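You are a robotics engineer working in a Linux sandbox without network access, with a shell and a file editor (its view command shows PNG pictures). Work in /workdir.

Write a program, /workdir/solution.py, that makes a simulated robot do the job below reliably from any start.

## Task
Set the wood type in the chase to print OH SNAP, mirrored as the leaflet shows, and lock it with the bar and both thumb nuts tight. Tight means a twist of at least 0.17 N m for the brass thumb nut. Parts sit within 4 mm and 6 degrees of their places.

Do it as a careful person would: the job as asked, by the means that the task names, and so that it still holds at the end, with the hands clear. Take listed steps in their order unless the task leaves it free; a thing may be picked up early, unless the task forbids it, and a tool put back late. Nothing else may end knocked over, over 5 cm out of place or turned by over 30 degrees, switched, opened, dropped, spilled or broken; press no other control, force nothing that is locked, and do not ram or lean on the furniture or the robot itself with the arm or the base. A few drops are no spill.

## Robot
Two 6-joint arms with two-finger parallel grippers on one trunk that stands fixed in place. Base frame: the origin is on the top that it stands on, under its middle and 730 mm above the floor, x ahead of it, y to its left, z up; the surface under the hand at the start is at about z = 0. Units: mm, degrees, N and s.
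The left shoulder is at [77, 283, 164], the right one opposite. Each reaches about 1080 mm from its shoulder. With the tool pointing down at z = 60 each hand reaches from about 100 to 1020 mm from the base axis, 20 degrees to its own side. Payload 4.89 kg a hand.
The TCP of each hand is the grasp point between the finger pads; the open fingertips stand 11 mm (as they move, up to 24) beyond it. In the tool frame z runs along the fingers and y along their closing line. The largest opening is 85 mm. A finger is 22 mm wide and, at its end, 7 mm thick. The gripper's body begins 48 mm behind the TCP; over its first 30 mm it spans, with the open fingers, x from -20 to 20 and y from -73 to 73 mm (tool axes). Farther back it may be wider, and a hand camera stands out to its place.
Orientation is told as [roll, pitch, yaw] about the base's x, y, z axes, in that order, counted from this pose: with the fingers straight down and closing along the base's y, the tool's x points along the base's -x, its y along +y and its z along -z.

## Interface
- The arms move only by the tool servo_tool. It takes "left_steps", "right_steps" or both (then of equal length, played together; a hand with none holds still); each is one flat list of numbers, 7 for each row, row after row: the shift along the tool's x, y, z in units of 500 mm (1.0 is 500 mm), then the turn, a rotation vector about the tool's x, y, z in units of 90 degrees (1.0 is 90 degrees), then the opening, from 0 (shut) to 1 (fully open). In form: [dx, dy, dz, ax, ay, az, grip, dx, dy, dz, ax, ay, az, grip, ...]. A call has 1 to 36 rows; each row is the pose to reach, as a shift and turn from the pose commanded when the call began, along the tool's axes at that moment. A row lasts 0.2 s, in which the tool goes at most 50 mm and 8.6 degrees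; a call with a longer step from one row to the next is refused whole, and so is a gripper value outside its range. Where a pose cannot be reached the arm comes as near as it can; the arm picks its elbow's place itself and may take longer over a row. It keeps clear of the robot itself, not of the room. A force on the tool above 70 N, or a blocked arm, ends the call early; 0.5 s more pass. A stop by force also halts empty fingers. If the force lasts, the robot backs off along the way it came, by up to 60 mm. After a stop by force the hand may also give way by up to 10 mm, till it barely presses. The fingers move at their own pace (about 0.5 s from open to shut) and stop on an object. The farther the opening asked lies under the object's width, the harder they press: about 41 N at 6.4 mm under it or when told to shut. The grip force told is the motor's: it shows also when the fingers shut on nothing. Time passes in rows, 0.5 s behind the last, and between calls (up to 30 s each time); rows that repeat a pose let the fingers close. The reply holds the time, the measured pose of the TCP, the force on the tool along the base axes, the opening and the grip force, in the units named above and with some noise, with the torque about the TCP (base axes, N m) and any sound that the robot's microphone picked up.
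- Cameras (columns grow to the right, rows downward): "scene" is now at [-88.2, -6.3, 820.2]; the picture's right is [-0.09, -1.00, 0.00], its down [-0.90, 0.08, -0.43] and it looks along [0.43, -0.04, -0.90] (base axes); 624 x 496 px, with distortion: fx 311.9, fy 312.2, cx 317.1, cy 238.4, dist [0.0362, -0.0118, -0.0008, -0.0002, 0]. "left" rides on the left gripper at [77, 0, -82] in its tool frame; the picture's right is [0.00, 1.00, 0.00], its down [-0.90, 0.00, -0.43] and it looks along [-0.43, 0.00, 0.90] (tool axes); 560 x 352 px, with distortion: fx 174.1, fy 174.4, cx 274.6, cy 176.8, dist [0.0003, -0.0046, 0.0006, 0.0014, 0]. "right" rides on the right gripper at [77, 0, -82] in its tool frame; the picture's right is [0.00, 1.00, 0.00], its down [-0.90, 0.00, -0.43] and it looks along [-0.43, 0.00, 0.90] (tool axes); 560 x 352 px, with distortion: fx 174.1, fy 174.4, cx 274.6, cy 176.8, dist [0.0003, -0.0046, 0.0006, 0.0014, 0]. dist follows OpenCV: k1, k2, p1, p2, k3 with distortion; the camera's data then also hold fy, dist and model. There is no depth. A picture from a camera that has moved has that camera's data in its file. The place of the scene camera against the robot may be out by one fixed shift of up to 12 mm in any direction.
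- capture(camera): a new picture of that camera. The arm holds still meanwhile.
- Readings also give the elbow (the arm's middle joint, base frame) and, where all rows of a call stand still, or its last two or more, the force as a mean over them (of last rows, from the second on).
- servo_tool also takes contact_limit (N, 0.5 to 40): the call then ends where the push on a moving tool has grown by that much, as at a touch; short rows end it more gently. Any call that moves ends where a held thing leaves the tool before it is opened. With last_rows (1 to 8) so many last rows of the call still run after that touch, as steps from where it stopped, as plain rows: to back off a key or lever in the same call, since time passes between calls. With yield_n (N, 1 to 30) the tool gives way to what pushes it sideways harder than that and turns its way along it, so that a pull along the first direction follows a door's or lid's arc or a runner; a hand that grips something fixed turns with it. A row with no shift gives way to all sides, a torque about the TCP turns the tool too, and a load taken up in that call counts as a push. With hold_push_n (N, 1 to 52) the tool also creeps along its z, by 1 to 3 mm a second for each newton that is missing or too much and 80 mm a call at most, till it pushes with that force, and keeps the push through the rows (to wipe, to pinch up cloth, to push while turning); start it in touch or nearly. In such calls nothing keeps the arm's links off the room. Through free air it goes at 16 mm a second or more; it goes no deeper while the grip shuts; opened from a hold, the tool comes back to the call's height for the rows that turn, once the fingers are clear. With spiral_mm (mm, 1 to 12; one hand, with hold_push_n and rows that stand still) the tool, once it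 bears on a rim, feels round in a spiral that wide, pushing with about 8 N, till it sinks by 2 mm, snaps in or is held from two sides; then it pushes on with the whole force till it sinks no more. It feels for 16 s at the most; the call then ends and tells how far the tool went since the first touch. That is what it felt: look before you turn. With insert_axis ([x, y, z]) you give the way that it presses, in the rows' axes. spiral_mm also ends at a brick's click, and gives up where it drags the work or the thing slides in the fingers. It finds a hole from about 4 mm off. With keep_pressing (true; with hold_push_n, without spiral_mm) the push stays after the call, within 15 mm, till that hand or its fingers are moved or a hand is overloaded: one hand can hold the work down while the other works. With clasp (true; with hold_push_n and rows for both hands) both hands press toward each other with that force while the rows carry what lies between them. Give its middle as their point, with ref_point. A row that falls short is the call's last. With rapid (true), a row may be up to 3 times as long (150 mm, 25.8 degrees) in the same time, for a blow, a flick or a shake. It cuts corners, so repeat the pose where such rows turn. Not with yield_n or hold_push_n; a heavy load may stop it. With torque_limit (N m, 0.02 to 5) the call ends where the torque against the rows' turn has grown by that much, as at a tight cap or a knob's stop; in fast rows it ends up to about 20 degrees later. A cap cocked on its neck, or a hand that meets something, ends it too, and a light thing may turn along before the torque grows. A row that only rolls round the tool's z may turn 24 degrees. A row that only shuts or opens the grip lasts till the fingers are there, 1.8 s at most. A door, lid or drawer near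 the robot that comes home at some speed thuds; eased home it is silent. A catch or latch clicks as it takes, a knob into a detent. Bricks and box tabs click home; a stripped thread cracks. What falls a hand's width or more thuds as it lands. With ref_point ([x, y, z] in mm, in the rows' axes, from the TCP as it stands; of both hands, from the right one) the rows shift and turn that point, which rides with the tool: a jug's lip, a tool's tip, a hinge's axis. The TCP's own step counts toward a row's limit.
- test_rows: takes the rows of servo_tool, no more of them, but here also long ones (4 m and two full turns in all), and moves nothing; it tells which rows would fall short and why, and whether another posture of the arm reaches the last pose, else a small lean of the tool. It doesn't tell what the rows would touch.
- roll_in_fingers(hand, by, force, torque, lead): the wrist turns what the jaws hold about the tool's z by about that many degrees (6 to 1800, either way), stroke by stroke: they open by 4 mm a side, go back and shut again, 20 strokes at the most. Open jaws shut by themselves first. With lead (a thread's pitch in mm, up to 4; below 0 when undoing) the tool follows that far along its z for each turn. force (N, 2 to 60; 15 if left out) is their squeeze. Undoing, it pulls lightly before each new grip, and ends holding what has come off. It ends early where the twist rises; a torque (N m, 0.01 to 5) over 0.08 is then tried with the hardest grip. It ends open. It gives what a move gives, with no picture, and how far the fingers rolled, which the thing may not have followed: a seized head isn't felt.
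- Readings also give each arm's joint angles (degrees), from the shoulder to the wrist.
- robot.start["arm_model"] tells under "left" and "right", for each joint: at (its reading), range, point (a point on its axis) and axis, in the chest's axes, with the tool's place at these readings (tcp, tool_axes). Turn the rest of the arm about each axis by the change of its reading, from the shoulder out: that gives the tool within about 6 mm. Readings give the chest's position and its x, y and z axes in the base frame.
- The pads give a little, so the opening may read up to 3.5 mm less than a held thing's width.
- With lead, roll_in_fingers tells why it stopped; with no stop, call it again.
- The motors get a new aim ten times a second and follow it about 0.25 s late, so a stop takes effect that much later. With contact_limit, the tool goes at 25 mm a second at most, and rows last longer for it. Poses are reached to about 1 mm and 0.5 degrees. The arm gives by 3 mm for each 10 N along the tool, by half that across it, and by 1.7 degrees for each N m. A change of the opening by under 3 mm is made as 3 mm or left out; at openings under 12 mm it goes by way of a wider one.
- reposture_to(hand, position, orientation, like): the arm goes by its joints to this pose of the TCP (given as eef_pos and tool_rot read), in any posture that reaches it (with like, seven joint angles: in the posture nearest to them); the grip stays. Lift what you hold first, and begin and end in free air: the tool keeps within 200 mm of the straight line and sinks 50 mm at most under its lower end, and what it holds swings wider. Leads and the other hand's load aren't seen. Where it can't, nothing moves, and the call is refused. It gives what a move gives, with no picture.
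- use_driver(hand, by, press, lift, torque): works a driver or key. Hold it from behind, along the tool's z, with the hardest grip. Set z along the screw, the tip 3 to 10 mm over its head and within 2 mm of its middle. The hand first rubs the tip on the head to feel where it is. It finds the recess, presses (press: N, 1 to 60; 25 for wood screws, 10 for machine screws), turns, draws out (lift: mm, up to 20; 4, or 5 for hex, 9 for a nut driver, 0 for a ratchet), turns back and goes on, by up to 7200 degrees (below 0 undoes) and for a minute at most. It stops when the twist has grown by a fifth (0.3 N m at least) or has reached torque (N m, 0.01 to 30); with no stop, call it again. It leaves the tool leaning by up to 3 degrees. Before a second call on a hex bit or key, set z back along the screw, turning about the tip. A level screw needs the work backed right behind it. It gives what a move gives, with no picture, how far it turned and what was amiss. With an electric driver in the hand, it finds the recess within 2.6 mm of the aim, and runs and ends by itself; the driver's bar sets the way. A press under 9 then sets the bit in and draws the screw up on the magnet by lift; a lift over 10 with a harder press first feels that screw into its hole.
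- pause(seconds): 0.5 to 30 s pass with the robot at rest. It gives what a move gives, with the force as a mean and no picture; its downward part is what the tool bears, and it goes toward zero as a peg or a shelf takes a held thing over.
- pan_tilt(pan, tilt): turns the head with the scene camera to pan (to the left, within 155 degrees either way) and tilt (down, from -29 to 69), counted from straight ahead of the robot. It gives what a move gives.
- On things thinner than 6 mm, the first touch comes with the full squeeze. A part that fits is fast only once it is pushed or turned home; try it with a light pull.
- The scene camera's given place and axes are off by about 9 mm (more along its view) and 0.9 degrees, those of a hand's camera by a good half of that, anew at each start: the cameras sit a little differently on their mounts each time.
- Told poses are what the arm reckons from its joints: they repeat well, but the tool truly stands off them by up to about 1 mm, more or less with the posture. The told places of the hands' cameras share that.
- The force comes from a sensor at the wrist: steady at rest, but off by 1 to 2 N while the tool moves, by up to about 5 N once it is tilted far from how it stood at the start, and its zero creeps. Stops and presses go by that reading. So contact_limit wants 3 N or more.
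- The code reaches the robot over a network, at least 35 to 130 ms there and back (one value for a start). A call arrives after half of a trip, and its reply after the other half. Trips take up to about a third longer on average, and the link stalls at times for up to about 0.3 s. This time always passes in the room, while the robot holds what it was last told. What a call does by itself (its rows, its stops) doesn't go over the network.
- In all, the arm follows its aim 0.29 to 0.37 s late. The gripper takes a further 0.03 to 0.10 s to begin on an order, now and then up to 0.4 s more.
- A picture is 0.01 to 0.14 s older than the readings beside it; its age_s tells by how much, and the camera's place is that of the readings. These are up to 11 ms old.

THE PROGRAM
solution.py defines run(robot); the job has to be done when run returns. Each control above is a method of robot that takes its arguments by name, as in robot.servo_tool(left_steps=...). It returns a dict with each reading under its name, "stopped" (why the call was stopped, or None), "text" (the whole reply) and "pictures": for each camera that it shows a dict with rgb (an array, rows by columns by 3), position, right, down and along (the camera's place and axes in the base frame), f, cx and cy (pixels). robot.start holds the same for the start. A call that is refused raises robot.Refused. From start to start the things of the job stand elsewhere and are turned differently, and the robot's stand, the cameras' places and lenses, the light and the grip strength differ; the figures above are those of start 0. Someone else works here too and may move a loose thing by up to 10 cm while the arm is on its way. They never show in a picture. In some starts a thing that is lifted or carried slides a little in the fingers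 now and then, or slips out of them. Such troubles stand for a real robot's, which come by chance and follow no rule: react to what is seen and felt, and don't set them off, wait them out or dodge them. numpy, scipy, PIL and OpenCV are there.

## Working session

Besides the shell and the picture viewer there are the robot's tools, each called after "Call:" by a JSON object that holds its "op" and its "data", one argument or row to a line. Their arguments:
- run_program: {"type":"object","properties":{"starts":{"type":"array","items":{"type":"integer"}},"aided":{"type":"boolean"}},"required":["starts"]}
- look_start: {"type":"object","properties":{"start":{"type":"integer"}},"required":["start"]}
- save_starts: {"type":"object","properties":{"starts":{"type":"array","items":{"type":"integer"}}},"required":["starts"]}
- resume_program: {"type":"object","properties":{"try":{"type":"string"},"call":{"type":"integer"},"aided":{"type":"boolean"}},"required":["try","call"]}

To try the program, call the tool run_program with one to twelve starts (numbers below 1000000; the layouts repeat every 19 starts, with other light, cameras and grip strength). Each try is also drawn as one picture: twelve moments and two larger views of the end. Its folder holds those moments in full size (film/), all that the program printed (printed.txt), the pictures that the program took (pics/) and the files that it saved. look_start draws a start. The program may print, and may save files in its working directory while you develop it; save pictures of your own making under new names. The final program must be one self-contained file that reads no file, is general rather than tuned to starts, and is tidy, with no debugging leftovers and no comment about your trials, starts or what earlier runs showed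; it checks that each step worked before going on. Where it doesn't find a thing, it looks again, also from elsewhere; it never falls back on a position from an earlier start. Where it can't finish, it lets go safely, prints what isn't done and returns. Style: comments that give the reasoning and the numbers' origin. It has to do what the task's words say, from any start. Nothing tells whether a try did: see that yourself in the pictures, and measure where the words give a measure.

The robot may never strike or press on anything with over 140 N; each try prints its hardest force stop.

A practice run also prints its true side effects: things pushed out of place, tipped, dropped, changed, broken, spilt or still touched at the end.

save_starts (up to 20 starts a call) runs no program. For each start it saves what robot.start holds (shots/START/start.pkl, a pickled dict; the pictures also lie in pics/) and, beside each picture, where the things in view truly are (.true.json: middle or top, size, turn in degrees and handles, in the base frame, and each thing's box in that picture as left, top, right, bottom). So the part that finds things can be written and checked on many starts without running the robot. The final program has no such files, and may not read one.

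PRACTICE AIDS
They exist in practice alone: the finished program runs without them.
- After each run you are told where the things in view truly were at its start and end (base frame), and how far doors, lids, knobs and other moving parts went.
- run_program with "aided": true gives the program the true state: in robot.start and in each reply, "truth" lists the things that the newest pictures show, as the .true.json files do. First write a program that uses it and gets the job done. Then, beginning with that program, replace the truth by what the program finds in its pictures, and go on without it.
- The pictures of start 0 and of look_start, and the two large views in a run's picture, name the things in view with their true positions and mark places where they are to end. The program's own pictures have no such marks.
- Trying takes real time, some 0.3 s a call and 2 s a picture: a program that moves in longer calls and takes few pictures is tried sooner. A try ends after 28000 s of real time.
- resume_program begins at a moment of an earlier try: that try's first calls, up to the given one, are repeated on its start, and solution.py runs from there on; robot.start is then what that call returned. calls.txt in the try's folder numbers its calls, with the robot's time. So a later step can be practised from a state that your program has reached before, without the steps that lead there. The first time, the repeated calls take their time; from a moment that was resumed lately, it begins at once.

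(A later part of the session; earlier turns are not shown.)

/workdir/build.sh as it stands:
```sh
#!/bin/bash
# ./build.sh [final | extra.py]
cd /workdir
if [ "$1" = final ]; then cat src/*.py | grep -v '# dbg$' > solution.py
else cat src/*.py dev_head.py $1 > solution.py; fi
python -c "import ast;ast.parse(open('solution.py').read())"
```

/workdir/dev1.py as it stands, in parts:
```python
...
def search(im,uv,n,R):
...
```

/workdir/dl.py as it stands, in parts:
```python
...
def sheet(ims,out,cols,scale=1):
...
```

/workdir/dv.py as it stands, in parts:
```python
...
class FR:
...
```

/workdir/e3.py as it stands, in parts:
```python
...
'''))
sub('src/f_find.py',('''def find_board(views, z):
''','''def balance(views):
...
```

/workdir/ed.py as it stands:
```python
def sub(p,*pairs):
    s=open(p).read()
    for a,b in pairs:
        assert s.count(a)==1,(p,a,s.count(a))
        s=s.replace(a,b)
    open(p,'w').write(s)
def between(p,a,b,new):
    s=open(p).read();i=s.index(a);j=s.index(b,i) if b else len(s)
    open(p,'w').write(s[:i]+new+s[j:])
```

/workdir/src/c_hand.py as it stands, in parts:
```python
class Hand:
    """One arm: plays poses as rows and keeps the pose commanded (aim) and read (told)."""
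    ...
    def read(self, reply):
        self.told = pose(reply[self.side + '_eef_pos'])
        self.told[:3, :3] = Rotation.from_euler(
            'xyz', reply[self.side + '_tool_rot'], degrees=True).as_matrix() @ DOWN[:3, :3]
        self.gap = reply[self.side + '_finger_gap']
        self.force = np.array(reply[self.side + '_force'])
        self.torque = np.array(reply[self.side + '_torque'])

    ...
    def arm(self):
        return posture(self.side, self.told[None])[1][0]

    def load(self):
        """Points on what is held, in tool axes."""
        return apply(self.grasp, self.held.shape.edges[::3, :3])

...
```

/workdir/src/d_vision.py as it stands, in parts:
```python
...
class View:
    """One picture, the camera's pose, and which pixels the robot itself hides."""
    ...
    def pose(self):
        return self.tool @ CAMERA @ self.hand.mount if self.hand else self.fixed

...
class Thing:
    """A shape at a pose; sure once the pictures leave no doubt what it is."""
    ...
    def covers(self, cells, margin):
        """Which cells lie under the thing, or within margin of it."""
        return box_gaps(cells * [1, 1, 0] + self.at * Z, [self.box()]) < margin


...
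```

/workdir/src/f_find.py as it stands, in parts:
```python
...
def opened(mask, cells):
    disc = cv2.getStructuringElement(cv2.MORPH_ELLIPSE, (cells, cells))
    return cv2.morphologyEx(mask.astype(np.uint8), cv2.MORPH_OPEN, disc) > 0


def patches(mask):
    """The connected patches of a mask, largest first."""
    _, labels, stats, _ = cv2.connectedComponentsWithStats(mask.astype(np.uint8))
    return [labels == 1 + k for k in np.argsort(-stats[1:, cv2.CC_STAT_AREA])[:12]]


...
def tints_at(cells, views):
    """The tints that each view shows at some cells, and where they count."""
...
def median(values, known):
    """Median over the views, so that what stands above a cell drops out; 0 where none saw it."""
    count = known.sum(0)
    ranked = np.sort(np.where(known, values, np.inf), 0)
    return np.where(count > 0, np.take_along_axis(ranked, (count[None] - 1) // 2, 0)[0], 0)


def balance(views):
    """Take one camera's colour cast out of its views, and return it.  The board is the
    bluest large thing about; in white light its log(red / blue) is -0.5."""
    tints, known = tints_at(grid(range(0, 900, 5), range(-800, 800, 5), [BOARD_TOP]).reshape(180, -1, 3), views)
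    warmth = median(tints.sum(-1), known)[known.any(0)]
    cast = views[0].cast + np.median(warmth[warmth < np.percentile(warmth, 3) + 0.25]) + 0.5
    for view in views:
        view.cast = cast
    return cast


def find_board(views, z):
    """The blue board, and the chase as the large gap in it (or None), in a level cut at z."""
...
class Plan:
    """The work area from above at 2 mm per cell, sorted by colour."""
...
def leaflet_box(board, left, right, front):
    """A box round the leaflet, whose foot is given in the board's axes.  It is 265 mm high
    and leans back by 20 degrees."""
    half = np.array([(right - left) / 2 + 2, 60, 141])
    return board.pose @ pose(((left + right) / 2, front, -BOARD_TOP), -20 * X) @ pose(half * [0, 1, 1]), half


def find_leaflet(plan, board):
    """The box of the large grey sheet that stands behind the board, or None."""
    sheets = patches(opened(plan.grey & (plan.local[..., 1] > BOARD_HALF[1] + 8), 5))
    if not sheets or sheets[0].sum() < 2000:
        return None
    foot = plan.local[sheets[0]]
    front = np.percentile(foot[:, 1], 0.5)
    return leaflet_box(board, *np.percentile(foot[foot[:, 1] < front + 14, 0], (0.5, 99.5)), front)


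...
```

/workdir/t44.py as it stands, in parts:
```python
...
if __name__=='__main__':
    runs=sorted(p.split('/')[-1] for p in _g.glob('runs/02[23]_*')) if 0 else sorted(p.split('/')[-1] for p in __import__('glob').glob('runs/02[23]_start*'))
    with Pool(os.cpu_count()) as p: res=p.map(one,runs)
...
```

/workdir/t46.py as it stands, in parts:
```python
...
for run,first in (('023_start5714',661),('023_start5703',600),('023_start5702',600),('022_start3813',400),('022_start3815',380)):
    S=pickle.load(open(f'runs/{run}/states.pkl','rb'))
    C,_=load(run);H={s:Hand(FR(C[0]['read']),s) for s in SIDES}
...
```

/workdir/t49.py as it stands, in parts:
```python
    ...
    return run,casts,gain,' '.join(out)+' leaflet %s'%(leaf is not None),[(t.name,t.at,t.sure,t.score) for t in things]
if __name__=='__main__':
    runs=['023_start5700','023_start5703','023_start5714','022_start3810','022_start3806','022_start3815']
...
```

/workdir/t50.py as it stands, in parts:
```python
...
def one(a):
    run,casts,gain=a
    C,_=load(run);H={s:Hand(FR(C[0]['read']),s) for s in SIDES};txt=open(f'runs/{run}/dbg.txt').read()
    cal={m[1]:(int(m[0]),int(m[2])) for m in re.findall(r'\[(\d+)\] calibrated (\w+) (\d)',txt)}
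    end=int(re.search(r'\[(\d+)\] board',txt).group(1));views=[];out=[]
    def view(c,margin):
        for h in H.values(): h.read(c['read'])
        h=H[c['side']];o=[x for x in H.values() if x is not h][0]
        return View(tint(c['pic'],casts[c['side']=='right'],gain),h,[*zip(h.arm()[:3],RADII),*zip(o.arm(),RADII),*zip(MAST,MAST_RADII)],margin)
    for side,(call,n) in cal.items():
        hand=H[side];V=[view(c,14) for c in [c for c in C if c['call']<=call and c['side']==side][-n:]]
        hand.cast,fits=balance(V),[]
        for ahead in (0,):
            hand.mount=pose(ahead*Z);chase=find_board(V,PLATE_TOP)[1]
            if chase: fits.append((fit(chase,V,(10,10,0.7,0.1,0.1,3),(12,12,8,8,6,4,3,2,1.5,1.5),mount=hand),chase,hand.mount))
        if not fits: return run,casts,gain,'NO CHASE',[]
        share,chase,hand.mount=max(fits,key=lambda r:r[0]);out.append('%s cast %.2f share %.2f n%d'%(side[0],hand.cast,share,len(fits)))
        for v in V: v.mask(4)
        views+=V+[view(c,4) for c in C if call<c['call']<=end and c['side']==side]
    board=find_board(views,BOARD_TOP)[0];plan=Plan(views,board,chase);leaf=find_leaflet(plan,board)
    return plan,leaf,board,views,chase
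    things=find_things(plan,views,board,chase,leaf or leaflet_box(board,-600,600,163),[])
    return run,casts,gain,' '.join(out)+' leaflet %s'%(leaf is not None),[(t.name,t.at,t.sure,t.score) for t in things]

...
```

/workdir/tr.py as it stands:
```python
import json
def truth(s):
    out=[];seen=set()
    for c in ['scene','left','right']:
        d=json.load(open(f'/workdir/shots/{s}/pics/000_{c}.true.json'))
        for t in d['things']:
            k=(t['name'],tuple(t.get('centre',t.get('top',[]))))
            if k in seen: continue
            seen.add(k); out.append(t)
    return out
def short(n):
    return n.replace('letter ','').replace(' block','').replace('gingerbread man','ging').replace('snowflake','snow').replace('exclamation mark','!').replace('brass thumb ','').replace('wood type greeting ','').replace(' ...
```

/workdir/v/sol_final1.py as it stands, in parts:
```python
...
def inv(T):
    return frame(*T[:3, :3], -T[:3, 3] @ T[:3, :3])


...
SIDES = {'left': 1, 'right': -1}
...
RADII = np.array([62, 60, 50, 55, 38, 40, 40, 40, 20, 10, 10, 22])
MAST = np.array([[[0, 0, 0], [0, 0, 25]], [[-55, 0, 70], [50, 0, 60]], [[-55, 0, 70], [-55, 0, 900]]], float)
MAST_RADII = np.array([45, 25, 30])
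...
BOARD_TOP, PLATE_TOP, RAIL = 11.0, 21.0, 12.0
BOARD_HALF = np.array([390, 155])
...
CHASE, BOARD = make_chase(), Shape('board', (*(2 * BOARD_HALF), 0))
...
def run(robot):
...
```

View /workdir/v/a.png

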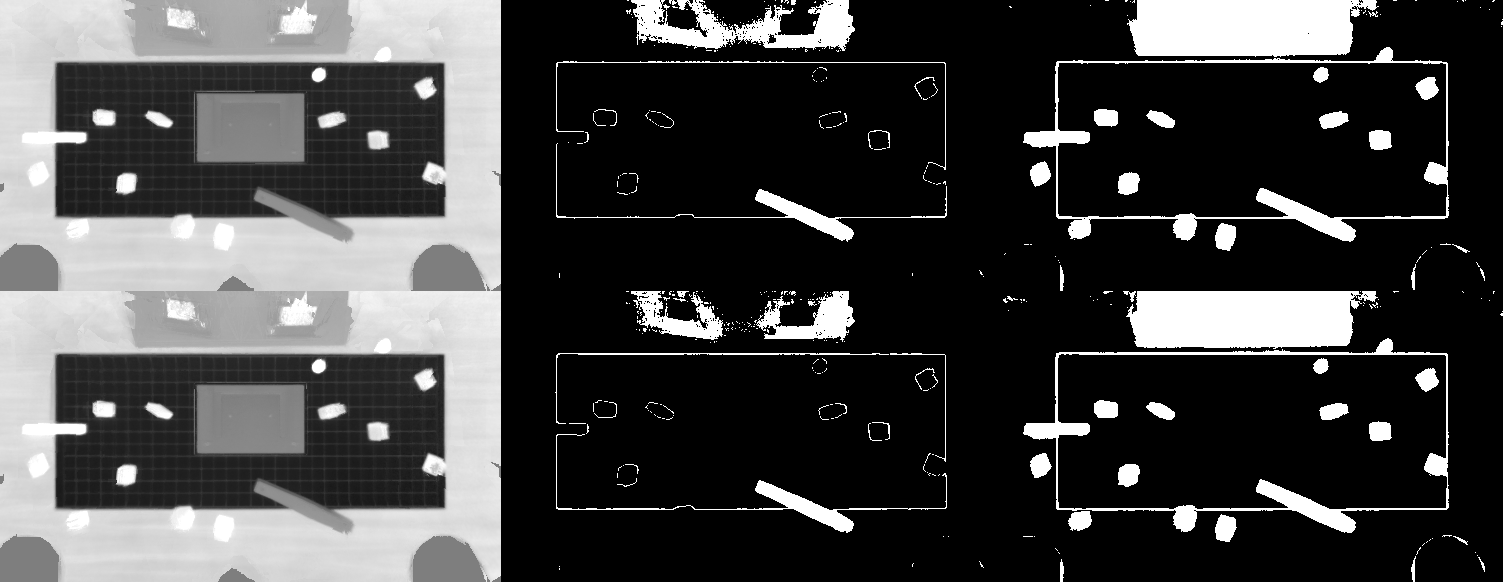

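```bash
cd /workdir && cat > t51.py <<'EOF'
from dv import *
import re,glob
from multiprocessing import Pool
def foot(plan,mask):
    sheets=patches(opened(mask&(plan.local[...,1]>BOARD_HALF[1]+8),5))
    if not sheets: return None
    f=plan.local[sheets[0]];front=np.percentile(f[:,1],0.5)
    return '%d [%d %d] %d'%(sheets[0].sum(),*np.percentile(f[f[:,1]<front+14,0],(0.5,99.5)),front)
def one(run):
    C,_=load(run);H={s:Hand(FR(C[0]['read']),s) for s in SIDES};txt=open(f'runs/{run}/dbg.txt').read()
    cal={m[1]:(int(m[0]),int(m[2])) for m in re.findall(r'\[(\d+)\] calibrated (\w+) (\d)',txt)}
    end=int(re.search(r'\[(\d+)\] board',txt).group(1));views=[]
    S=pickle.load(open(f'runs/{run}/states.pkl','rb'));st=pickle.loads(S[min(k for k in S if k>end)])
    for h,x in zip(H.values(),st['hands']): h.mount=np.array(x['mount'])
    def view(c):
        for h in H.values(): h.read(c['read'])
        h=H[c['side']];o=[x for x in H.values() if x is not h][0]
        return View(c['pic'],h,[*zip(h.arm()[:3],RADII),*zip(o.arm(),RADII),*zip(MAST,MAST_RADII)],4)
    for side,(call,n) in cal.items():
        V=[view(c) for c in [c for c in C if c['call']<=call and c['side']==side][-n:]];H[side].cast=balance(V)
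        views+=V+[view(c) for c in C if call<c['call']<=end and c['side']==side]
    chase=Thing(CHASE,np.array(st['chase']));board=find_board(views,BOARD_TOP)[0];plan=Plan(views,board,chase)
    tints,known=tints_at(plan.cells,views);outside=(np.abs(plan.local[...,:2])-BOARD_HALF).max(-1);table=(outside>0)&(plan.local[...,1]<BOARD_HALF[1])
    for hand in H.values():
        own=np.array([v.hand is hand for v in views]);tints[own]-=np.median(tints[own][known[own]&table],0)
    w=median(tints.sum(-1),known);L=plan.local
    lv=[np.median(w[m]) for m in (outside<0,chase.covers(plan.cells,0),(abs(L[...,0])<150)&(abs(L[...,1]-190)<8))]
    return run,int(run.split('start')[1])%19,np.round(lv,2),foot(plan,plan.grey),[foot(plan,w<-t) for t in (0.1,0.15)],np.hstack([np.clip((w.T[::-1][:110]+0.7)*180,0,255),(w<-0.12).T[::-1][:110]*255]).astype('u1')
if __name__=='__main__':
    ims=[]
    with Pool(2) as p:
        for r in p.imap(one,sorted(d.split('/')[1] for d in glob.glob('runs/02[23]_start*'))): print(*r[:5],flush=True);ims.append(r[5])
    sheet(ims,'v/a.png',2,0.9)
EOF
time python t51.py
```

```text
022_start3806 6 [-0.96 -0.45 -0.26] 8429 [-196 190] 178 ['10220 [-232 190] 174', '10029 [-228 190] 174']
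022_start3807 7 [-0.95 -0.45 -0.3 ] 10317 [-212 208] 170 ['11493 [-214 218] 166', '11279 [-212 214] 168']
022_start3809 9 [-0.93 -0.43 -0.3 ] 10861 [-208 208] 168 ['11686 [-224 208] 164', '11416 [-216 209] 166']
022_start3810 10 [-0.94 -0.44 -0.32] 10311 [-206 210] 168 ['11385 [-210 214] 166', '11122 [-208 212] 166']
022_start3813 13 [-0.96 -0.45 -0.33] 10994 [-208 210] 168 ['11567 [-212 212] 166', '11345 [-210 210] 166']
022_start3815 15 [-0.97 -0.45 -0.32] 10554 [-220 198] 168 ['11294 [-224 200] 166', '11110 [-220 198] 166']
022_start3817 17 [-0.96 -0.45 -0.34] 10798 [-204 210] 170 ['11767 [-212 217] 166', '11161 [-208 213] 170']
022_start3818 18 [-0.95 -0.45 -0.38] 11170 [-208 208] 166 ['11803 [-212 217] 164', '11489 [-211 213] 166']
023_start5700 0 [-0.96 -0.46 -0.33] 10671 [-207 207] 170 ['11273 [-210 214] 168', '11065 [-208 210] 168']
023_start5701 1 [-0.78 -0.42 -0.21] 1867 [79 206] 170 ['10026 [-152 213] 168', '4075 [-56 38] 176']
023_start5702 2 [-0.95 -0.44 -0.32] 10709 [-208 208] 168 ['11266 [-210 212] 166', '11033 [-210 209] 168']
023_start5703 3 [-0.97 -0.46 -0.36] 10695 [-204 212] 170 ['11783 [-208 212] 164', '11325 [-205 211] 164']
023_start5704 4 [-0.87 -0.37 -0.28] 10181 [-204 212] 174 ['10449 [-204 212] 172', '10258 [-204 212] 174']
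023_start5705 5 [-0.95 -0.45 -0.34] 10490 [-202 214] 170 ['11236 [-204 218] 168', '10967 [-204 218] 170']
023_start5708 8 [-0.96 -0.45 -0.32] 10875 [-207 209] 168 ['11345 [-210 211] 166', '11206 [-208 210] 166']
023_start5711 11 [-0.96 -0.46 -0.32] 10315 [-310 107] 174 ['11253 [-318 111] 170', '10972 [-316 110] 170']
023_start5712 12 [-0.97 -0.43 -0.32] 10742 [-208 210] 168 ['11305 [-213 210] 166', '11071 [-210 210] 166']
023_start5714 14 [-0.98 -0.47 -0.26] 2561 [26 188] 186 ['10860 [-231 191] 170', '10566 [-228 188] 170']
real	0m45.405s
user	1m20.018s
sys	0m4.407s
```

View /workdir/v/a.png

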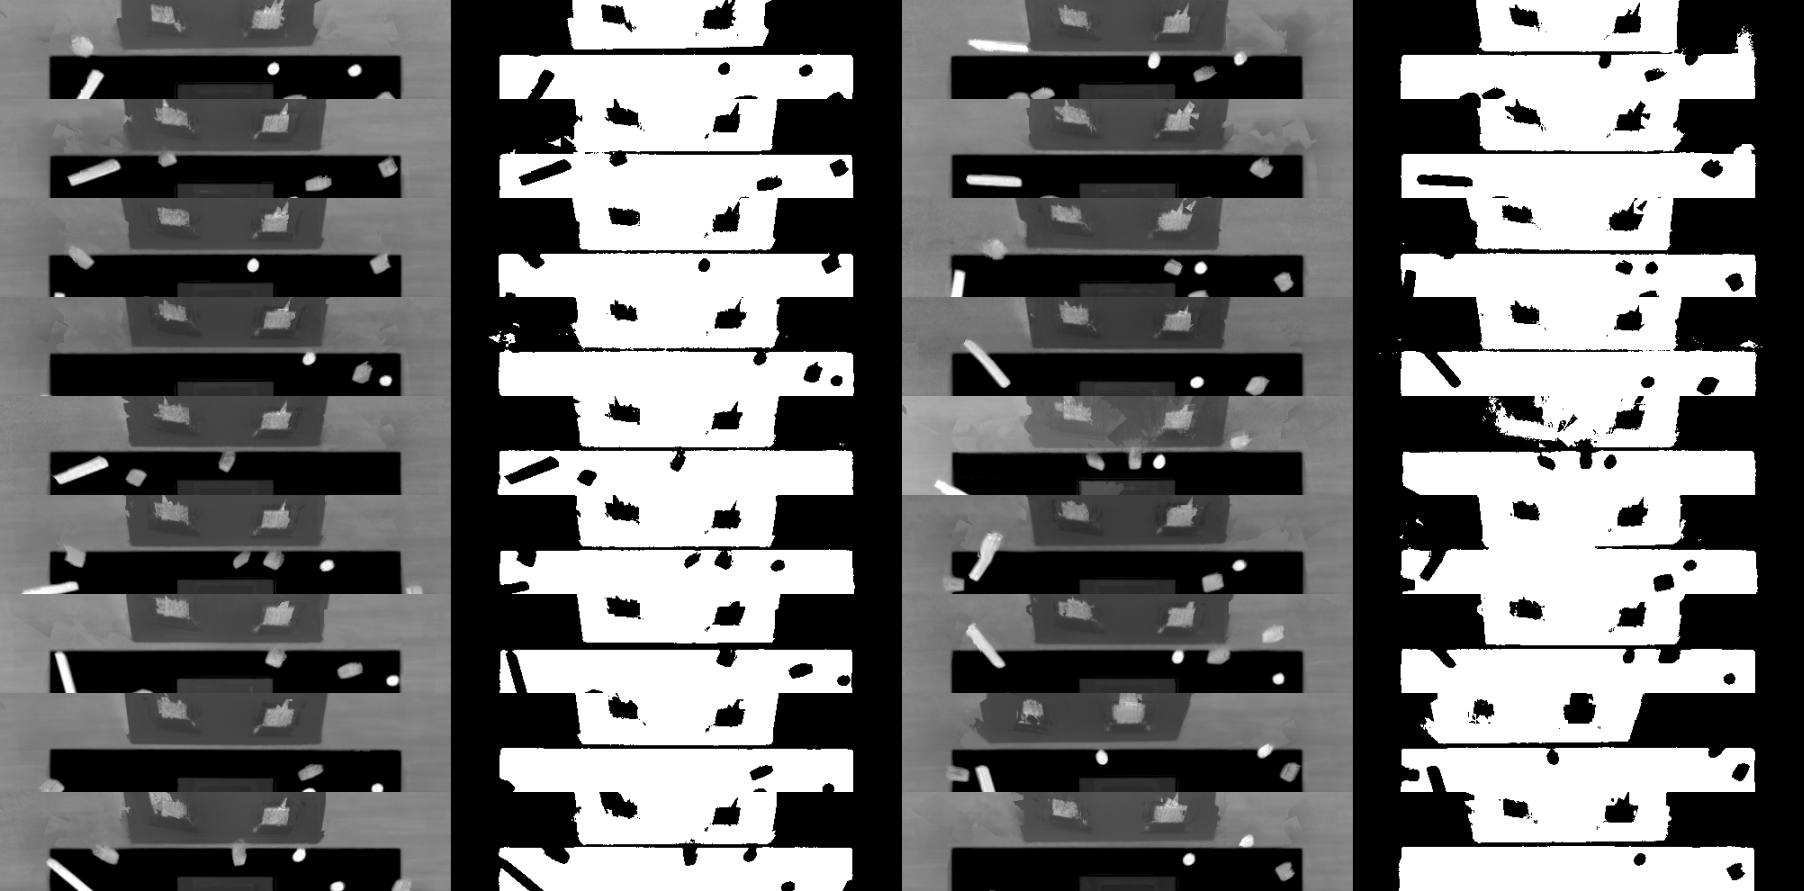

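```bash
cd /workdir && cat > e5.py <<'EOF'
from ed import sub
sub('src/f_find.py',('''    """The box of the large grey sheet that stands behind the board, or None."""
    sheets = patches(opened(plan.grey & (plan.local[..., 1] > BOARD_HALF[1] + 8), 5))
    if not sheets or sheets[0].sum() < 2000:
        return None
    foot = plan.local[sheets[0]]
    front = np.percentile(foot[:, 1], 0.5)
    return leaflet_box(board, *np.percentile(foot[foot[:, 1] < front + 14, 0], (0.5, 99.5)), front)
''','''    """The box of the pale sheet that stands behind the board, or None.  How much paler
    than the table it looks depends on the light, so ease off till its full 420 mm show."""
    for paler in np.arange(0.25, 0.05, -0.03):
        for sheet in patches(opened((plan.warmth < -paler) & (plan.local[..., 1] > BOARD_HALF[1] + 8), 5))[:1]:
            foot = plan.local[sheet]
            front = np.percentile(foot[:, 1], 0.5)
            left, right = np.percentile(foot[foot[:, 1] < front + 14, 0], (0.5, 99.5))
            if 408 < right - left < 460:
                return leaflet_box(board, left, right, front)
    return None
'''),('''        warmth = median(tints.sum(-1), known)
        blue = np.median''','''        self.warmth = warmth = median(tints.sum(-1), known)
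        blue = np.median'''))
s=open('t51.py').read().replace("[foot(plan,w<-t) for t in (0.1,0.15)]","(lambda b: b and ((inv(board.pose)@b[0]@pose(b[1]*[0,-1,-1]))[:2,3].round(),b[1][0].round()))(find_leaflet(plan,board))").replace("runs/02[23]_start*","runs/02[0-3]_start*/states.pkl")
open('t52.py','w').write(s)
EOF
python e5.py; python t52.py 2>&1 | tail -45; grep -n "leaflet" runs/023_start5701/dbg.txt | head
```

```text
020_start1902 2 [-0.97 -0.46 -0.32] 10657 [-208 208] 168 (array([  0., 168.]), np.float64(210.0))
020_start1906 6 [-1.   -0.48 -0.3 ] 8795 [-229 177] 178 (array([-21., 174.]), np.float64(211.0))
020_start1907 7 [-0.96 -0.45 -0.34] 10719 [-210 208] 168 (array([ -1., 170.]), np.float64(212.0))
020_start1908 8 [-0.97 -0.47 -0.38] 11045 [-208 208] 168 (array([  0., 168.]), np.float64(210.0))
020_start1910 10 [-0.92 -0.43 -0.35] 10684 [-208 208] 168 (array([  0., 170.]), np.float64(210.0))
020_start1914 14 [-0.96 -0.45 -0.3 ] 10193 [-228 188] 172 (array([-20., 172.]), np.float64(210.0))
020_start1916 16 [-0.96 -0.46 -0.28] 9104 [-204 206] 170 (array([  0., 170.]), np.float64(208.0))
020_start2099 9 [-0.95 -0.45 -0.28] 9514 [-81 207] 170 (array([  1., 168.]), np.float64(209.0))
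multiprocessing.pool.RemoteTraceback: 
"""
Traceback (most recent call last):
  File "/workdir/t52.py", line 10, in one
    C,_=load(run);H={s:Hand(FR(C[0]['read']),s) for s in SIDES};txt=open(f'runs/{run}/dbg.txt').read()
        ~~~~^^^^^
  File "/workdir/dl.py", line 16, in load
    p=dict(p);assert cam in files[k],(cam,files[k]);p['rgb']=np.array(Image.open(files[k]).convert('RGB'));k+=1
                     ^^^^^^^^^^^^^^^
AssertionError: ('left', '/workdir/runs/021_start1910/pics/302_right.png')
"""

The above exception was the direct cause of the following exception:

Traceback (most recent call last):
  File "/workdir/t52.py", line 32, in <module>
    for r in p.imap(one,sorted(d.split('/')[1] for d in glob.glob('runs/02[0-3]_start*/states.pkl'))): print(*r[:5],flush=True);ims.append(r[5])
             ~~~~~~^^^^^^^^^^^^^^^^^^^^^^^^^^^^^^^^^^^^^^^^^^^^^^^^^^^^^^^^^^^^^^^^^^^^^^^^^^^^^^^^^^
AssertionError: ('left', '/workdir/runs/021_start1910/pics/302_right.png')
```

```bash
cd /workdir && sed -i 's/02\[0-3\]_start/02[23]_start/' t52.py && python t52.py 2>&1 | sed 's/np.float64//;s/array//' | tail -20; python - <<'EOF'
import pickle,numpy as np
np.set_printoptions(suppress=True,precision=2,linewidth=200)
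R=pickle.load(open('v/casts.pkl','rb'))
for c,name in ((4,'left cast'),(6,'right cast'),(9,'left bright'),(10,'right bright')):
    o=np.argsort(R[:,c]);print(name,[(int(R[k,0]),int(R[k,0])%19,round(R[k,c],2)) for k in (*o[:3],*o[-3:])].__repr__().replace('np.float64',''))
EOF
```

```text
022_start3806 6 [-0.96 -0.45 -0.26] 8429 [-196 190] 178 (([-18., 176.]), (208.0))
022_start3807 7 [-0.95 -0.45 -0.3 ] 10317 [-212 208] 170 (([ -2., 170.]), (212.0))
022_start3809 9 [-0.93 -0.43 -0.3 ] 10861 [-208 208] 168 (([  1., 168.]), (209.0))
022_start3810 10 [-0.94 -0.44 -0.32] 10311 [-206 210] 168 (([  2., 168.]), (210.0))
022_start3813 13 [-0.96 -0.45 -0.33] 10994 [-208 210] 168 (([  1., 168.]), (211.0))
022_start3815 15 [-0.97 -0.45 -0.32] 10554 [-220 198] 168 (([-11., 168.]), (211.0))
022_start3817 17 [-0.96 -0.45 -0.34] 10798 [-204 210] 170 (([  3., 170.]), (209.0))
022_start3818 18 [-0.95 -0.45 -0.38] 11170 [-208 208] 166 (([  0., 166.]), (210.0))
023_start5700 0 [-0.96 -0.46 -0.33] 10671 [-207 207] 170 (([ -0., 170.]), (210.0))
023_start5701 1 [-0.78 -0.42 -0.21] 1867 [79 206] 170 (([  3., 166.]), (211.0))
023_start5702 2 [-0.95 -0.44 -0.32] 10709 [-208 208] 168 (([ -1., 168.]), (209.0))
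023_start5703 3 [-0.97 -0.46 -0.36] 10695 [-204 212] 170 (([  5., 170.]), (211.0))
023_start5704 4 [-0.87 -0.37 -0.28] 10181 [-204 212] 174 (([  4., 176.]), (208.0))
023_start5705 5 [-0.95 -0.45 -0.34] 10490 [-202 214] 170 (([  6., 170.]), (210.0))
023_start5708 8 [-0.96 -0.45 -0.32] 10875 [-207 209] 168 (([  1., 168.]), (209.0))
023_start5711 11 [-0.96 -0.46 -0.32] 10315 [-310 107] 174 (([-102.,  172.]), (212.0))
023_start5712 12 [-0.97 -0.43 -0.32] 10742 [-208 210] 168 (([  1., 168.]), (211.0))
023_start5714 14 [-0.98 -0.47 -0.26] 2561 [26 188] 186 (([-19., 172.]), (209.0))
left cast [(20050, 5, (-0.69)), (20021, 14, (-0.68)), (20056, 11, (-0.67)), (20025, 18, (-0.37)), (20048, 3, (-0.36)), (20083, 0, (-0.32))]
right cast [(20085, 2, (-0.83)), (20011, 4, (-0.68)), (20065, 1, (-0.67)), (20042, 16, (-0.37)), (20083, 0, (-0.36)), (20086, 3, (-0.35))]
left bright [(20052, 7, (67.66)), (20098, 15, (69.24)), (20086, 3, (70.49)), (6, 6, (113.72)), (20082, 18, (119.72)), (20044, 18, (143.69))]
right bright [(4, 4, (65.13)), (20050, 5, (70.56)), (8, 8, (72.48)), (20041, 15, (118.63)), (20021, 14, (119.61)), (20012, 5, (120.61))]
```

```bash
cd /workdir && ./build.sh && cp solution.py v/sol_025.py
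```

```text
(no output)
```

Call:
{"op": "run_program", "data": {
  "starts": [7610,20044,20085,20083,20052,20021,20065,20012],
  "aided": false
}}

```text
start 7610: the program ran to its end; ended at 1352 s after 672 calls; force stops 0; side effects: none; picture: runs/030_start7610/film.png
truly, at the start (base frame, mm): gingerbread man block middle [195.0, 9.0, 23.0], turned 97.0 degrees; letter o block middle [323.0, 367.0, 23.0], turned -131.0 degrees; letter h block middle [418.0, -224.0, 23.0], turned -29.0 degrees; snowflake block middle [164.0, 62.0, 23.0], turned -115.0 degrees; letter s block middle [334.0, -93.0, 23.0], turned -122.0 degrees; letter a block middle [325.0, 431.0, 23.0], turned 180.0 degrees; letter p block middle [208.0, -164.0, 23.0], turned -135.0 degrees; exclamation mark block middle [346.0, 236.0, 23.0], turned -171.0 degrees; line spacer middle [392.0, 366.0, 17.0], turned -93.0 degrees; locking bar middle [118.0, -165.0, 6.0], turned 88.0 degrees; brass thumb nut middle [250.0, -73.0, 16.0], turned 4.0 degrees; brass thumb nut middle [286.0, -319.0, 16.0], turned 28.0 degrees; wood type greeting leaflet middle [560.0, 70.0, 133.0], turned -90.0 degrees; letter t block middle [210.0, 315.0, 23.0], turned -96.0 degrees; printing chase middle [320.0, 70.0, 27.0], turned -90.0 degrees; blue project board middle [295.0, 70.0, 6.0], turned -90.0 degrees
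truly, at the end (base frame, mm): gingerbread man block middle [352.0, 26.0, 33.0], turned -90.0 degrees; letter o block middle [352.0, 55.0, 33.0], turned -90.0 degrees; letter h block middle [352.0, 80.0, 33.0], turned 90.0 degrees; snowflake block middle [351.0, 109.0, 33.0], turned -90.0 degrees; letter s block middle [299.0, 22.0, 33.0], turned 90.0 degrees; letter n block middle [299.0, 47.0, 33.0], turned -90.0 degrees; letter a block middle [299.0, 73.0, 33.0], turned -90.0 degrees; letter p block middle [299.0, 99.0, 33.0], turned -90.0 degrees; exclamation mark block middle [299.0, 119.0, 33.0], turned -90.0 degrees; line spacer middle [325.0, 68.0, 27.0], turned 90.0 degrees; locking bar middle [270.0, 68.0, 27.0], turned 91.0 degrees; brass thumb nut middle [269.0, 154.0, 38.0], turned 41.0 degrees; brass thumb nut middle [271.0, -18.0, 38.0], turned -62.0 degrees
Trying again: the N slipped out
Trying again: the A slipped out
The type is set and locked.

start 20044: the program ran to its end; ended at 1173 s after 582 calls; force stops 0; side effects: none; picture: runs/030_start20044/film.png
truly, at the start (base frame, mm): gingerbread man block middle [205.0, -324.0, 23.0], turned 32.0 degrees; letter o block middle [355.0, 309.0, 23.0], turned 124.0 degrees; letter h block middle [427.0, -364.0, 23.0], turned -121.0 degrees; snowflake block middle [192.0, 152.0, 23.0], turned -154.0 degrees; letter s block middle [359.0, -286.0, 23.0], turned 70.0 degrees; letter n block middle [209.0, 99.0, 23.0], turned -171.0 degrees; letter a block middle [375.0, 229.0, 23.0], turned -125.0 degrees; letter p block middle [180.0, -52.0, 19.0], turned -95.0 degrees; exclamation mark block middle [317.0, 118.0, 23.0], turned 141.0 degrees; line spacer middle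 [473.0, 224.0, 17.0], turned 39.0 degrees; locking bar middle [240.0, -80.0, 17.0], turned -92.0 degrees; brass thumb nut middle [435.0, -233.0, 16.0], turned 170.0 degrees; brass thumb nut middle [334.0, -469.0, 16.0], turned 126.0 degrees; wood type greeting leaflet middle [610.0, -80.0, 133.0], turned -90.0 degrees; letter e block middle [345.0, -330.0, 23.0], turned -83.0 degrees; printing chase middle [370.0, -80.0, 27.0], turned -90.0 degrees
truly, at the end (base frame, mm): gingerbread man block middle [401.0, -124.0, 33.0], turned -90.0 degrees; letter o block middle [401.0, -96.0, 33.0], turned 90.0 degrees; letter h block middle [400.0, -70.0, 33.0], turned 90.0 degrees; snowflake block middle [400.0, -40.0, 33.0], turned 90.0 degrees; letter s block middle [348.0, -128.0, 33.0], turned -90.0 degrees; letter n block middle [348.0, -103.0, 33.0], turned -90.0 degrees; letter a block middle [348.0, -77.0, 33.0], turned -90.0 degrees; letter p block middle [348.0, -51.0, 33.0], turned -90.0 degrees; exclamation mark block middle [348.0, -32.0, 33.0], turned -90.0 degrees; line spacer middle [374.0, -81.0, 27.0], turned 90.0 degrees; locking bar middle [319.0, -81.0, 27.0], turned 90.0 degrees; brass thumb nut middle [319.0, 5.0, 38.0], turned -122.0 degrees; brass thumb nut middle [320.0, -167.0, 38.0], turned 55.0 degrees; box leaflet middle [518.0, 830.0, 133.0], turned -90.0 degrees; letter e block middle [345.0, -330.0, 23.0], turned -83.0 degrees; white tray middle [230.0, -680.0, 14.0], turned -90.0 degrees
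truly, parts that move: window handle turns from 0 (shut) to 90 (open) degrees: 0 at the start, 0 to 0 on the way, 0 at the end
Trying again: the gingerbread man is not where it was
The type is set and locked.

start 20085: the program ran to its end; ended at 1423 s after 717 calls; force stops 0; side effects: none; picture: runs/030_start20085/film.png
truly, at the start (base frame, mm): gingerbread man block middle [191.0, -101.0, 23.0], turned 113.0 degrees; letter o block middle [485.0, 347.0, 23.0], turned 69.0 degrees; letter h block middle [404.0, -398.0, 13.0], turned 115.0 degrees; snowflake block middle [167.0, 284.0, 17.0], turned 92.0 degrees; letter s block middle [476.0, -84.0, 23.0], turned 156.0 degrees; letter a block middle [327.0, 257.0, 23.0], turned 105.0 degrees; letter p block middle [157.0, -292.0, 12.0], turned 12.0 degrees; exclamation mark block middle [476.0, -14.0, 23.0], turned -148.0 degrees; line spacer middle [412.0, 406.0, 17.0], turned -78.0 degrees; locking bar middle [163.0, 58.0, 6.0], turned -87.0 degrees; brass thumb nut middle [467.0, -204.0, 16.0], turned -36.0 degrees; brass thumb nut middle [320.0, -361.0, 16.0], turned -6.0 degrees; wood type greeting leaflet middle [610.0, 20.0, 133.0], turned -90.0 degrees; printing chase middle [370.0, 20.0, 27.0], turned -90.0 degrees; letter e block middle [345.0, -230.0, 23.0], turned -83.0 degrees; blue project board middle [345.0, 20.0, 6.0], turned -90.0 degrees
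truly, at the end (base frame, mm): gingerbread man block middle [402.0, -24.0, 33.0], turned -89.0 degrees; letter o block middle [402.0, 5.0, 33.0], turned 91.0 degrees; letter h block middle [401.0, 31.0, 33.0], turned -89.0 degrees; snowflake block middle [401.0, 59.0, 33.0], turned 91.0 degrees; letter s block middle [350.0, -27.0, 33.0], turned -89.0 degrees; letter n block middle [349.0, -2.0, 33.0], turned 91.0 degrees; letter a block middle [349.0, 25.0, 33.0], turned -89.0 degrees; letter p block middle [349.0, 50.0, 33.0], turned -89.0 degrees; exclamation mark block middle [348.0, 70.0, 33.0], turned -89.0 degrees; line spacer middle [375.0, 19.0, 27.0], turned -89.0 degrees; locking bar middle [320.0, 19.0, 27.0], turned -89.0 degrees; brass thumb nut middle [321.0, -67.0, 38.0], turned -164.0 degrees; brass thumb nut middle [319.0, 105.0, 38.0], turned 108.0 degrees; white tray middle [230.0, -580.0, 14.0], turned -90.0 degrees
The type is set and locked.

start 20083: the program ran to its end; ended at 1384 s after 695 calls; force stops 0; side effects: none; picture: runs/030_start20083/film.png
truly, at the start (base frame, mm): gingerbread man block middle [256.0, -369.0, 23.0], turned -141.0 degrees; letter o block middle [377.0, 221.0, 23.0], turned 159.0 degrees; letter h block middle [381.0, -437.0, 17.0], turned 167.0 degrees; snowflake block middle [242.0, 378.0, 17.0], turned -90.0 degrees; letter s block middle [475.0, -33.0, 23.0], turned -118.0 degrees; letter n block middle [204.0, 240.0, 23.0], turned -110.0 degrees; letter a block middle [366.0, 334.0, 23.0], turned -123.0 degrees; letter p block middle [193.0, -121.0, 23.0], turned -158.0 degrees; exclamation mark block middle [441.0, 161.0, 23.0], turned -122.0 degrees; line spacer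 middle [457.0, 288.0, 17.0], turned 111.0 degrees; locking bar middle [186.0, 14.0, 16.0], turned 68.0 degrees; brass thumb nut middle [337.0, -225.0, 16.0], turned 18.0 degrees; brass thumb nut middle [308.0, -434.0, 5.0], turned 111.0 degrees; wood type greeting leaflet middle [610.0, -30.0, 133.0], turned -90.0 degrees; printing chase middle [370.0, -30.0, 27.0], turned -90.0 degrees; letter e block middle [345.0, -280.0, 23.0], turned -83.0 degrees
truly, at the end (base frame, mm): gingerbread man block middle [400.0, -74.0, 33.0], turned -90.0 degrees; letter o block middle [400.0, -46.0, 33.0], turned 90.0 degrees; letter h block middle [401.0, -19.0, 33.0], turned -90.0 degrees; snowflake block middle [401.0, 11.0, 33.0], turned -90.0 degrees; letter s block middle [348.0, -78.0, 33.0], turned 89.0 degrees; letter n block middle [348.0, -53.0, 33.0], turned 90.0 degrees; letter a block middle [348.0, -26.0, 33.0], turned -90.0 degrees; letter p block middle [349.0, -1.0, 33.0], turned -90.0 degrees; exclamation mark block middle [349.0, 19.0, 33.0], turned -90.0 degrees; line spacer middle [375.0, -31.0, 27.0], turned 90.0 degrees; locking bar middle [320.0, -31.0, 27.0], turned 89.0 degrees; brass thumb nut middle [319.0, -117.0, 38.0], turned -113.0 degrees; brass thumb nut middle [320.0, 55.0, 38.0], turned 4.0 degrees; wooden stamp middle [290.0, 720.0, 11.0], turned -82.0 degrees; white tray middle [230.0, -630.0, 14.0], turned -90.0 degrees; box leaflet middle [519.0, 880.0, 133.0], turned -90.0 degrees
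Trying again: the nut is not where it was
The type is set and locked.

start 20052: the program ran to its end; ended at 1292 s after 618 calls; force stops 0; side effects: none; picture: runs/030_start20052/film.png
truly, at the start (base frame, mm): gingerbread man block middle [175.0, -135.0, 18.0], turned -104.0 degrees; letter o block middle [398.0, 151.0, 23.0], turned -64.0 degrees; letter h block middle [328.0, -426.0, 23.0], turned 91.0 degrees; snowflake block middle [203.0, 225.0, 23.0], turned -166.0 degrees; letter s block middle [458.0, -248.0, 23.0], turned -161.0 degrees; letter n block middle [248.0, -118.0, 23.0], turned -171.0 degrees; letter a block middle [318.0, 267.0, 23.0], turned 156.0 degrees; letter p block middle [285.0, -323.0, 23.0], turned 110.0 degrees; exclamation mark block middle [413.0, 100.0, 23.0], turned 28.0 degrees; line spacer middle [521.0, 200.0, 9.0], turned 86.0 degrees; locking bar middle [181.0, 34.0, 14.0], turned -96.0 degrees; brass thumb nut middle [485.0, -139.0, 16.0], turned -109.0 degrees; brass thumb nut middle [492.0, -330.0, 16.0], turned -58.0 degrees; wood type greeting leaflet middle [610.0, -80.0, 133.0], turned -90.0 degrees; letter e block middle [345.0, -330.0, 23.0], turned -83.0 degrees; printing chase middle [370.0, -80.0, 27.0], turned -90.0 degrees
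truly, at the end (base frame, mm): gingerbread man block middle [401.0, -124.0, 33.0], turned -90.0 degrees; letter o block middle [401.0, -95.0, 33.0], turned -90.0 degrees; letter h block middle [401.0, -69.0, 33.0], turned -90.0 degrees; snowflake block middle [401.0, -41.0, 33.0], turned 90.0 degrees; letter s block middle [349.0, -127.0, 33.0], turned 90.0 degrees; letter n block middle [349.0, -102.0, 33.0], turned 90.0 degrees; letter a block middle [349.0, -76.0, 33.0], turned -90.0 degrees; letter p block middle [349.0, -50.0, 33.0], turned -90.0 degrees; exclamation mark block middle [349.0, -29.0, 33.0], turned -90.0 degrees; line spacer middle [375.0, -80.0, 27.0], turned -90.0 degrees; locking bar middle [320.0, -81.0, 27.0], turned -90.0 degrees; brass thumb nut middle [320.0, -166.0, 38.0], turned 96.0 degrees; brass thumb nut middle [320.0, 6.0, 38.0], turned -23.0 degrees; box leaflet middle [519.0, 830.0, 133.0], turned -90.0 degrees; letter e block middle [345.0, -330.0, 23.0], turned -83.0 degrees; white tray middle [230.0, -680.0, 14.0], turned -90.0 degrees
Trying again: the nut did not run down its stud
The type is set and locked.

start 20021: the program ran to its end; ended at 1473 s after 743 calls; force stops 0; side effects: none; picture: runs/030_start20021/film.png
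truly, at the start (base frame, mm): gingerbread man block middle [279.0, -395.0, 23.0], turned -112.0 degrees; letter o block middle [282.0, 391.0, 13.0], turned 112.0 degrees; letter h block middle [447.0, -378.0, 23.0], turned 121.0 degrees; snowflake block middle [179.0, 101.0, 18.0], turned 95.0 degrees; letter s block middle [384.0, -185.0, 23.0], turned -164.0 degrees; letter n block middle [170.0, 314.0, 12.0], turned 20.0 degrees; letter a block middle [389.0, 262.0, 23.0], turned -1.0 degrees; letter p block middle [159.0, 23.0, 12.0], turned -159.0 degrees; exclamation mark block middle [385.0, 145.0, 23.0], turned -34.0 degrees; line spacer middle [351.0, 358.0, 17.0], turned -91.0 degrees; locking bar middle [202.0, -132.0, 17.0], turned -113.0 degrees; brass thumb nut middle [474.0, -166.0, 16.0], turned 162.0 degrees; brass thumb nut middle [514.0, -297.0, 5.0], turned -67.0 degrees; wood type greeting leaflet middle [612.0, -9.0, 133.0], turned -89.0 degrees; window handle middle [779.0, -94.0, 647.0], turned to 0.0 degrees (shut 0.0, open 90.0); letter e block middle [345.0, -280.0, 23.0], turned -83.0 degrees
truly, at the end (base frame, mm): gingerbread man block middle [402.0, -74.0, 33.0], turned -89.0 degrees; letter o block middle [402.0, -45.0, 33.0], turned 91.0 degrees; letter h block middle [402.0, -19.0, 33.0], turned -89.0 degrees; snowflake block middle [401.0, 11.0, 33.0], turned -89.0 degrees; letter s block middle [350.0, -78.0, 33.0], turned 91.0 degrees; letter n block middle [349.0, -52.0, 33.0], turned 90.0 degrees; letter a block middle [349.0, -25.0, 33.0], turned -89.0 degrees; letter p block middle [349.0, 1.0, 33.0], turned -89.0 degrees; exclamation mark block middle [349.0, 20.0, 33.0], turned -89.0 degrees; line spacer middle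 [376.0, -31.0, 27.0], turned -89.0 degrees; locking bar middle [320.0, -31.0, 27.0], turned -89.0 degrees; brass thumb nut middle [321.0, -117.0, 38.0], turned 19.0 degrees; brass thumb nut middle [320.0, 55.0, 38.0], turned -164.0 degrees; white tray middle [230.0, -630.0, 14.0], turned -90.0 degrees; box leaflet middle [519.0, 880.0, 133.0], turned -90.0 degrees
truly, parts that move: window handle turns from 0 (shut) to 90 (open) degrees: 0 at the start, 0 to 0 on the way, 0 at the end
Trying again: the gingerbread man is not where it was
The type is set and locked.

start 20065: the program ran to its end; ended at 1270 s after 609 calls; force stops 0; side effects: none; picture: runs/030_start20065/film.png
truly, at the start (base frame, mm): gingerbread man block middle [179.0, -69.0, 19.0], turned 79.0 degrees; letter o block middle [294.0, 253.0, 23.0], turned 38.0 degrees; letter h block middle [526.0, -179.0, 13.0], turned 101.0 degrees; snowflake block middle [219.0, 365.0, 23.0], turned 179.0 degrees; letter s block middle [482.0, 53.0, 23.0], turned -88.0 degrees; letter n block middle [151.0, 257.0, 12.0], turned 107.0 degrees; letter a block middle [300.0, 449.0, 23.0], turned -80.0 degrees; letter p block middle [214.0, -272.0, 23.0], turned -21.0 degrees; exclamation mark block middle [474.0, 138.0, 23.0], turned 157.0 degrees; line spacer middle [402.0, 437.0, 17.0], turned -119.0 degrees; locking bar middle [265.0, 47.0, 17.0], turned -87.0 degrees; brass thumb nut middle [476.0, -1.0, 16.0], turned 12.0 degrees; brass thumb nut middle [386.0, -285.0, 16.0], turned -160.0 degrees; printing chase middle [370.0, 70.0, 27.0], turned -90.0 degrees; blue project board middle [345.0, 70.0, 6.0], turned -90.0 degrees; wood type greeting leaflet middle [610.0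, 70.0, 133.0], turned -90.0 degrees
truly, at the end (base frame, mm): gingerbread man block middle [401.0, 26.0, 33.0], turned -90.0 degrees; letter o block middle [401.0, 55.0, 33.0], turned 90.0 degrees; letter h block middle [401.0, 81.0, 33.0], turned 90.0 degrees; snowflake block middle [401.0, 110.0, 33.0], turned -90.0 degrees; letter s block middle [348.0, 24.0, 33.0], turned -90.0 degrees; letter n block middle [348.0, 49.0, 33.0], turned -90.0 degrees; letter a block middle [348.0, 75.0, 33.0], turned -90.0 degrees; letter p block middle [348.0, 101.0, 33.0], turned -91.0 degrees; exclamation mark block middle [348.0, 121.0, 33.0], turned -90.0 degrees; line spacer middle [374.0, 69.0, 27.0], turned -90.0 degrees; locking bar middle [320.0, 69.0, 27.0], turned -90.0 degrees; brass thumb nut middle [319.0, -16.0, 38.0], turned -64.0 degrees; brass thumb nut middle [319.0, 156.0, 38.0], turned -158.0 degrees; white tray middle [230.0, -530.0, 14.0], turned -90.0 degrees
The type is set and locked.

start 20012: the program ran to its end; ended at 1608 s after 872 calls; force stops 0; side effects: none; picture: runs/030_start20012/film.png
truly, at the start (base frame, mm): gingerbread man block middle [120.0, -20.0, 17.0], turned -82.0 degrees; letter o block middle [274.0, 408.0, 23.0], turned 175.0 degrees; letter h block middle [483.0, -300.0, 13.0], turned 6.0 degrees; snowflake block middle [186.0, 189.0, 23.0], turned 106.0 degrees; letter s block middle [433.0, -176.0, 23.0], turned 176.0 degrees; letter n block middle [122.0, 269.0, 12.0], turned -89.0 degrees; letter a block middle [335.0, 279.0, 23.0], turned -112.0 degrees; letter p block middle [155.0, -208.0, 23.0], turned -11.0 degrees; exclamation mark block middle [285.0, 219.0, 23.0], turned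 -29.0 degrees; line spacer middle [456.0, 330.0, 16.0], turned 40.0 degrees; locking bar middle [94.0, -138.0, 14.0], turned 170.0 degrees; brass thumb nut middle [433.0, -91.0, 16.0], turned 82.0 degrees; brass thumb nut middle [387.0, -315.0, 16.0], turned 165.0 degrees; wood type greeting leaflet middle [562.0, 13.0, 133.0], turned -90.0 degrees; printing chase middle [320.0, 20.0, 27.0], turned -90.0 degrees; letter t block middle [210.0, 265.0, 23.0], turned -96.0 degrees
truly, at the end (base frame, mm): gingerbread man block middle [352.0, -24.0, 33.0], turned -90.0 degrees; letter o block middle [352.0, 4.0, 33.0], turned -90.0 degrees; letter h block middle [352.0, 30.0, 33.0], turned -90.0 degrees; snowflake block middle [351.0, 60.0, 33.0], turned 90.0 degrees; letter s block middle [299.0, -28.0, 33.0], turned -90.0 degrees; letter n block middle [299.0, -3.0, 33.0], turned 90.0 degrees; letter a block middle [299.0, 24.0, 33.0], turned -90.0 degrees; letter p block middle [299.0, 50.0, 33.0], turned -90.0 degrees; exclamation mark block middle [299.0, 70.0, 33.0], turned -90.0 degrees; line spacer middle [325.0, 19.0, 27.0], turned 90.0 degrees; locking bar middle [270.0, 20.0, 27.0], turned 90.0 degrees; brass thumb nut middle [270.0, 105.0, 38.0], turned -28.0 degrees; brass thumb nut middle [270.0, -67.0, 38.0], turned -101.0 degrees
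Trying again: the gingerbread man slipped out
Trying again: the H slipped out
Trying again: the N slipped out
Trying again: the nut slipped out
The type is set and locked.
```

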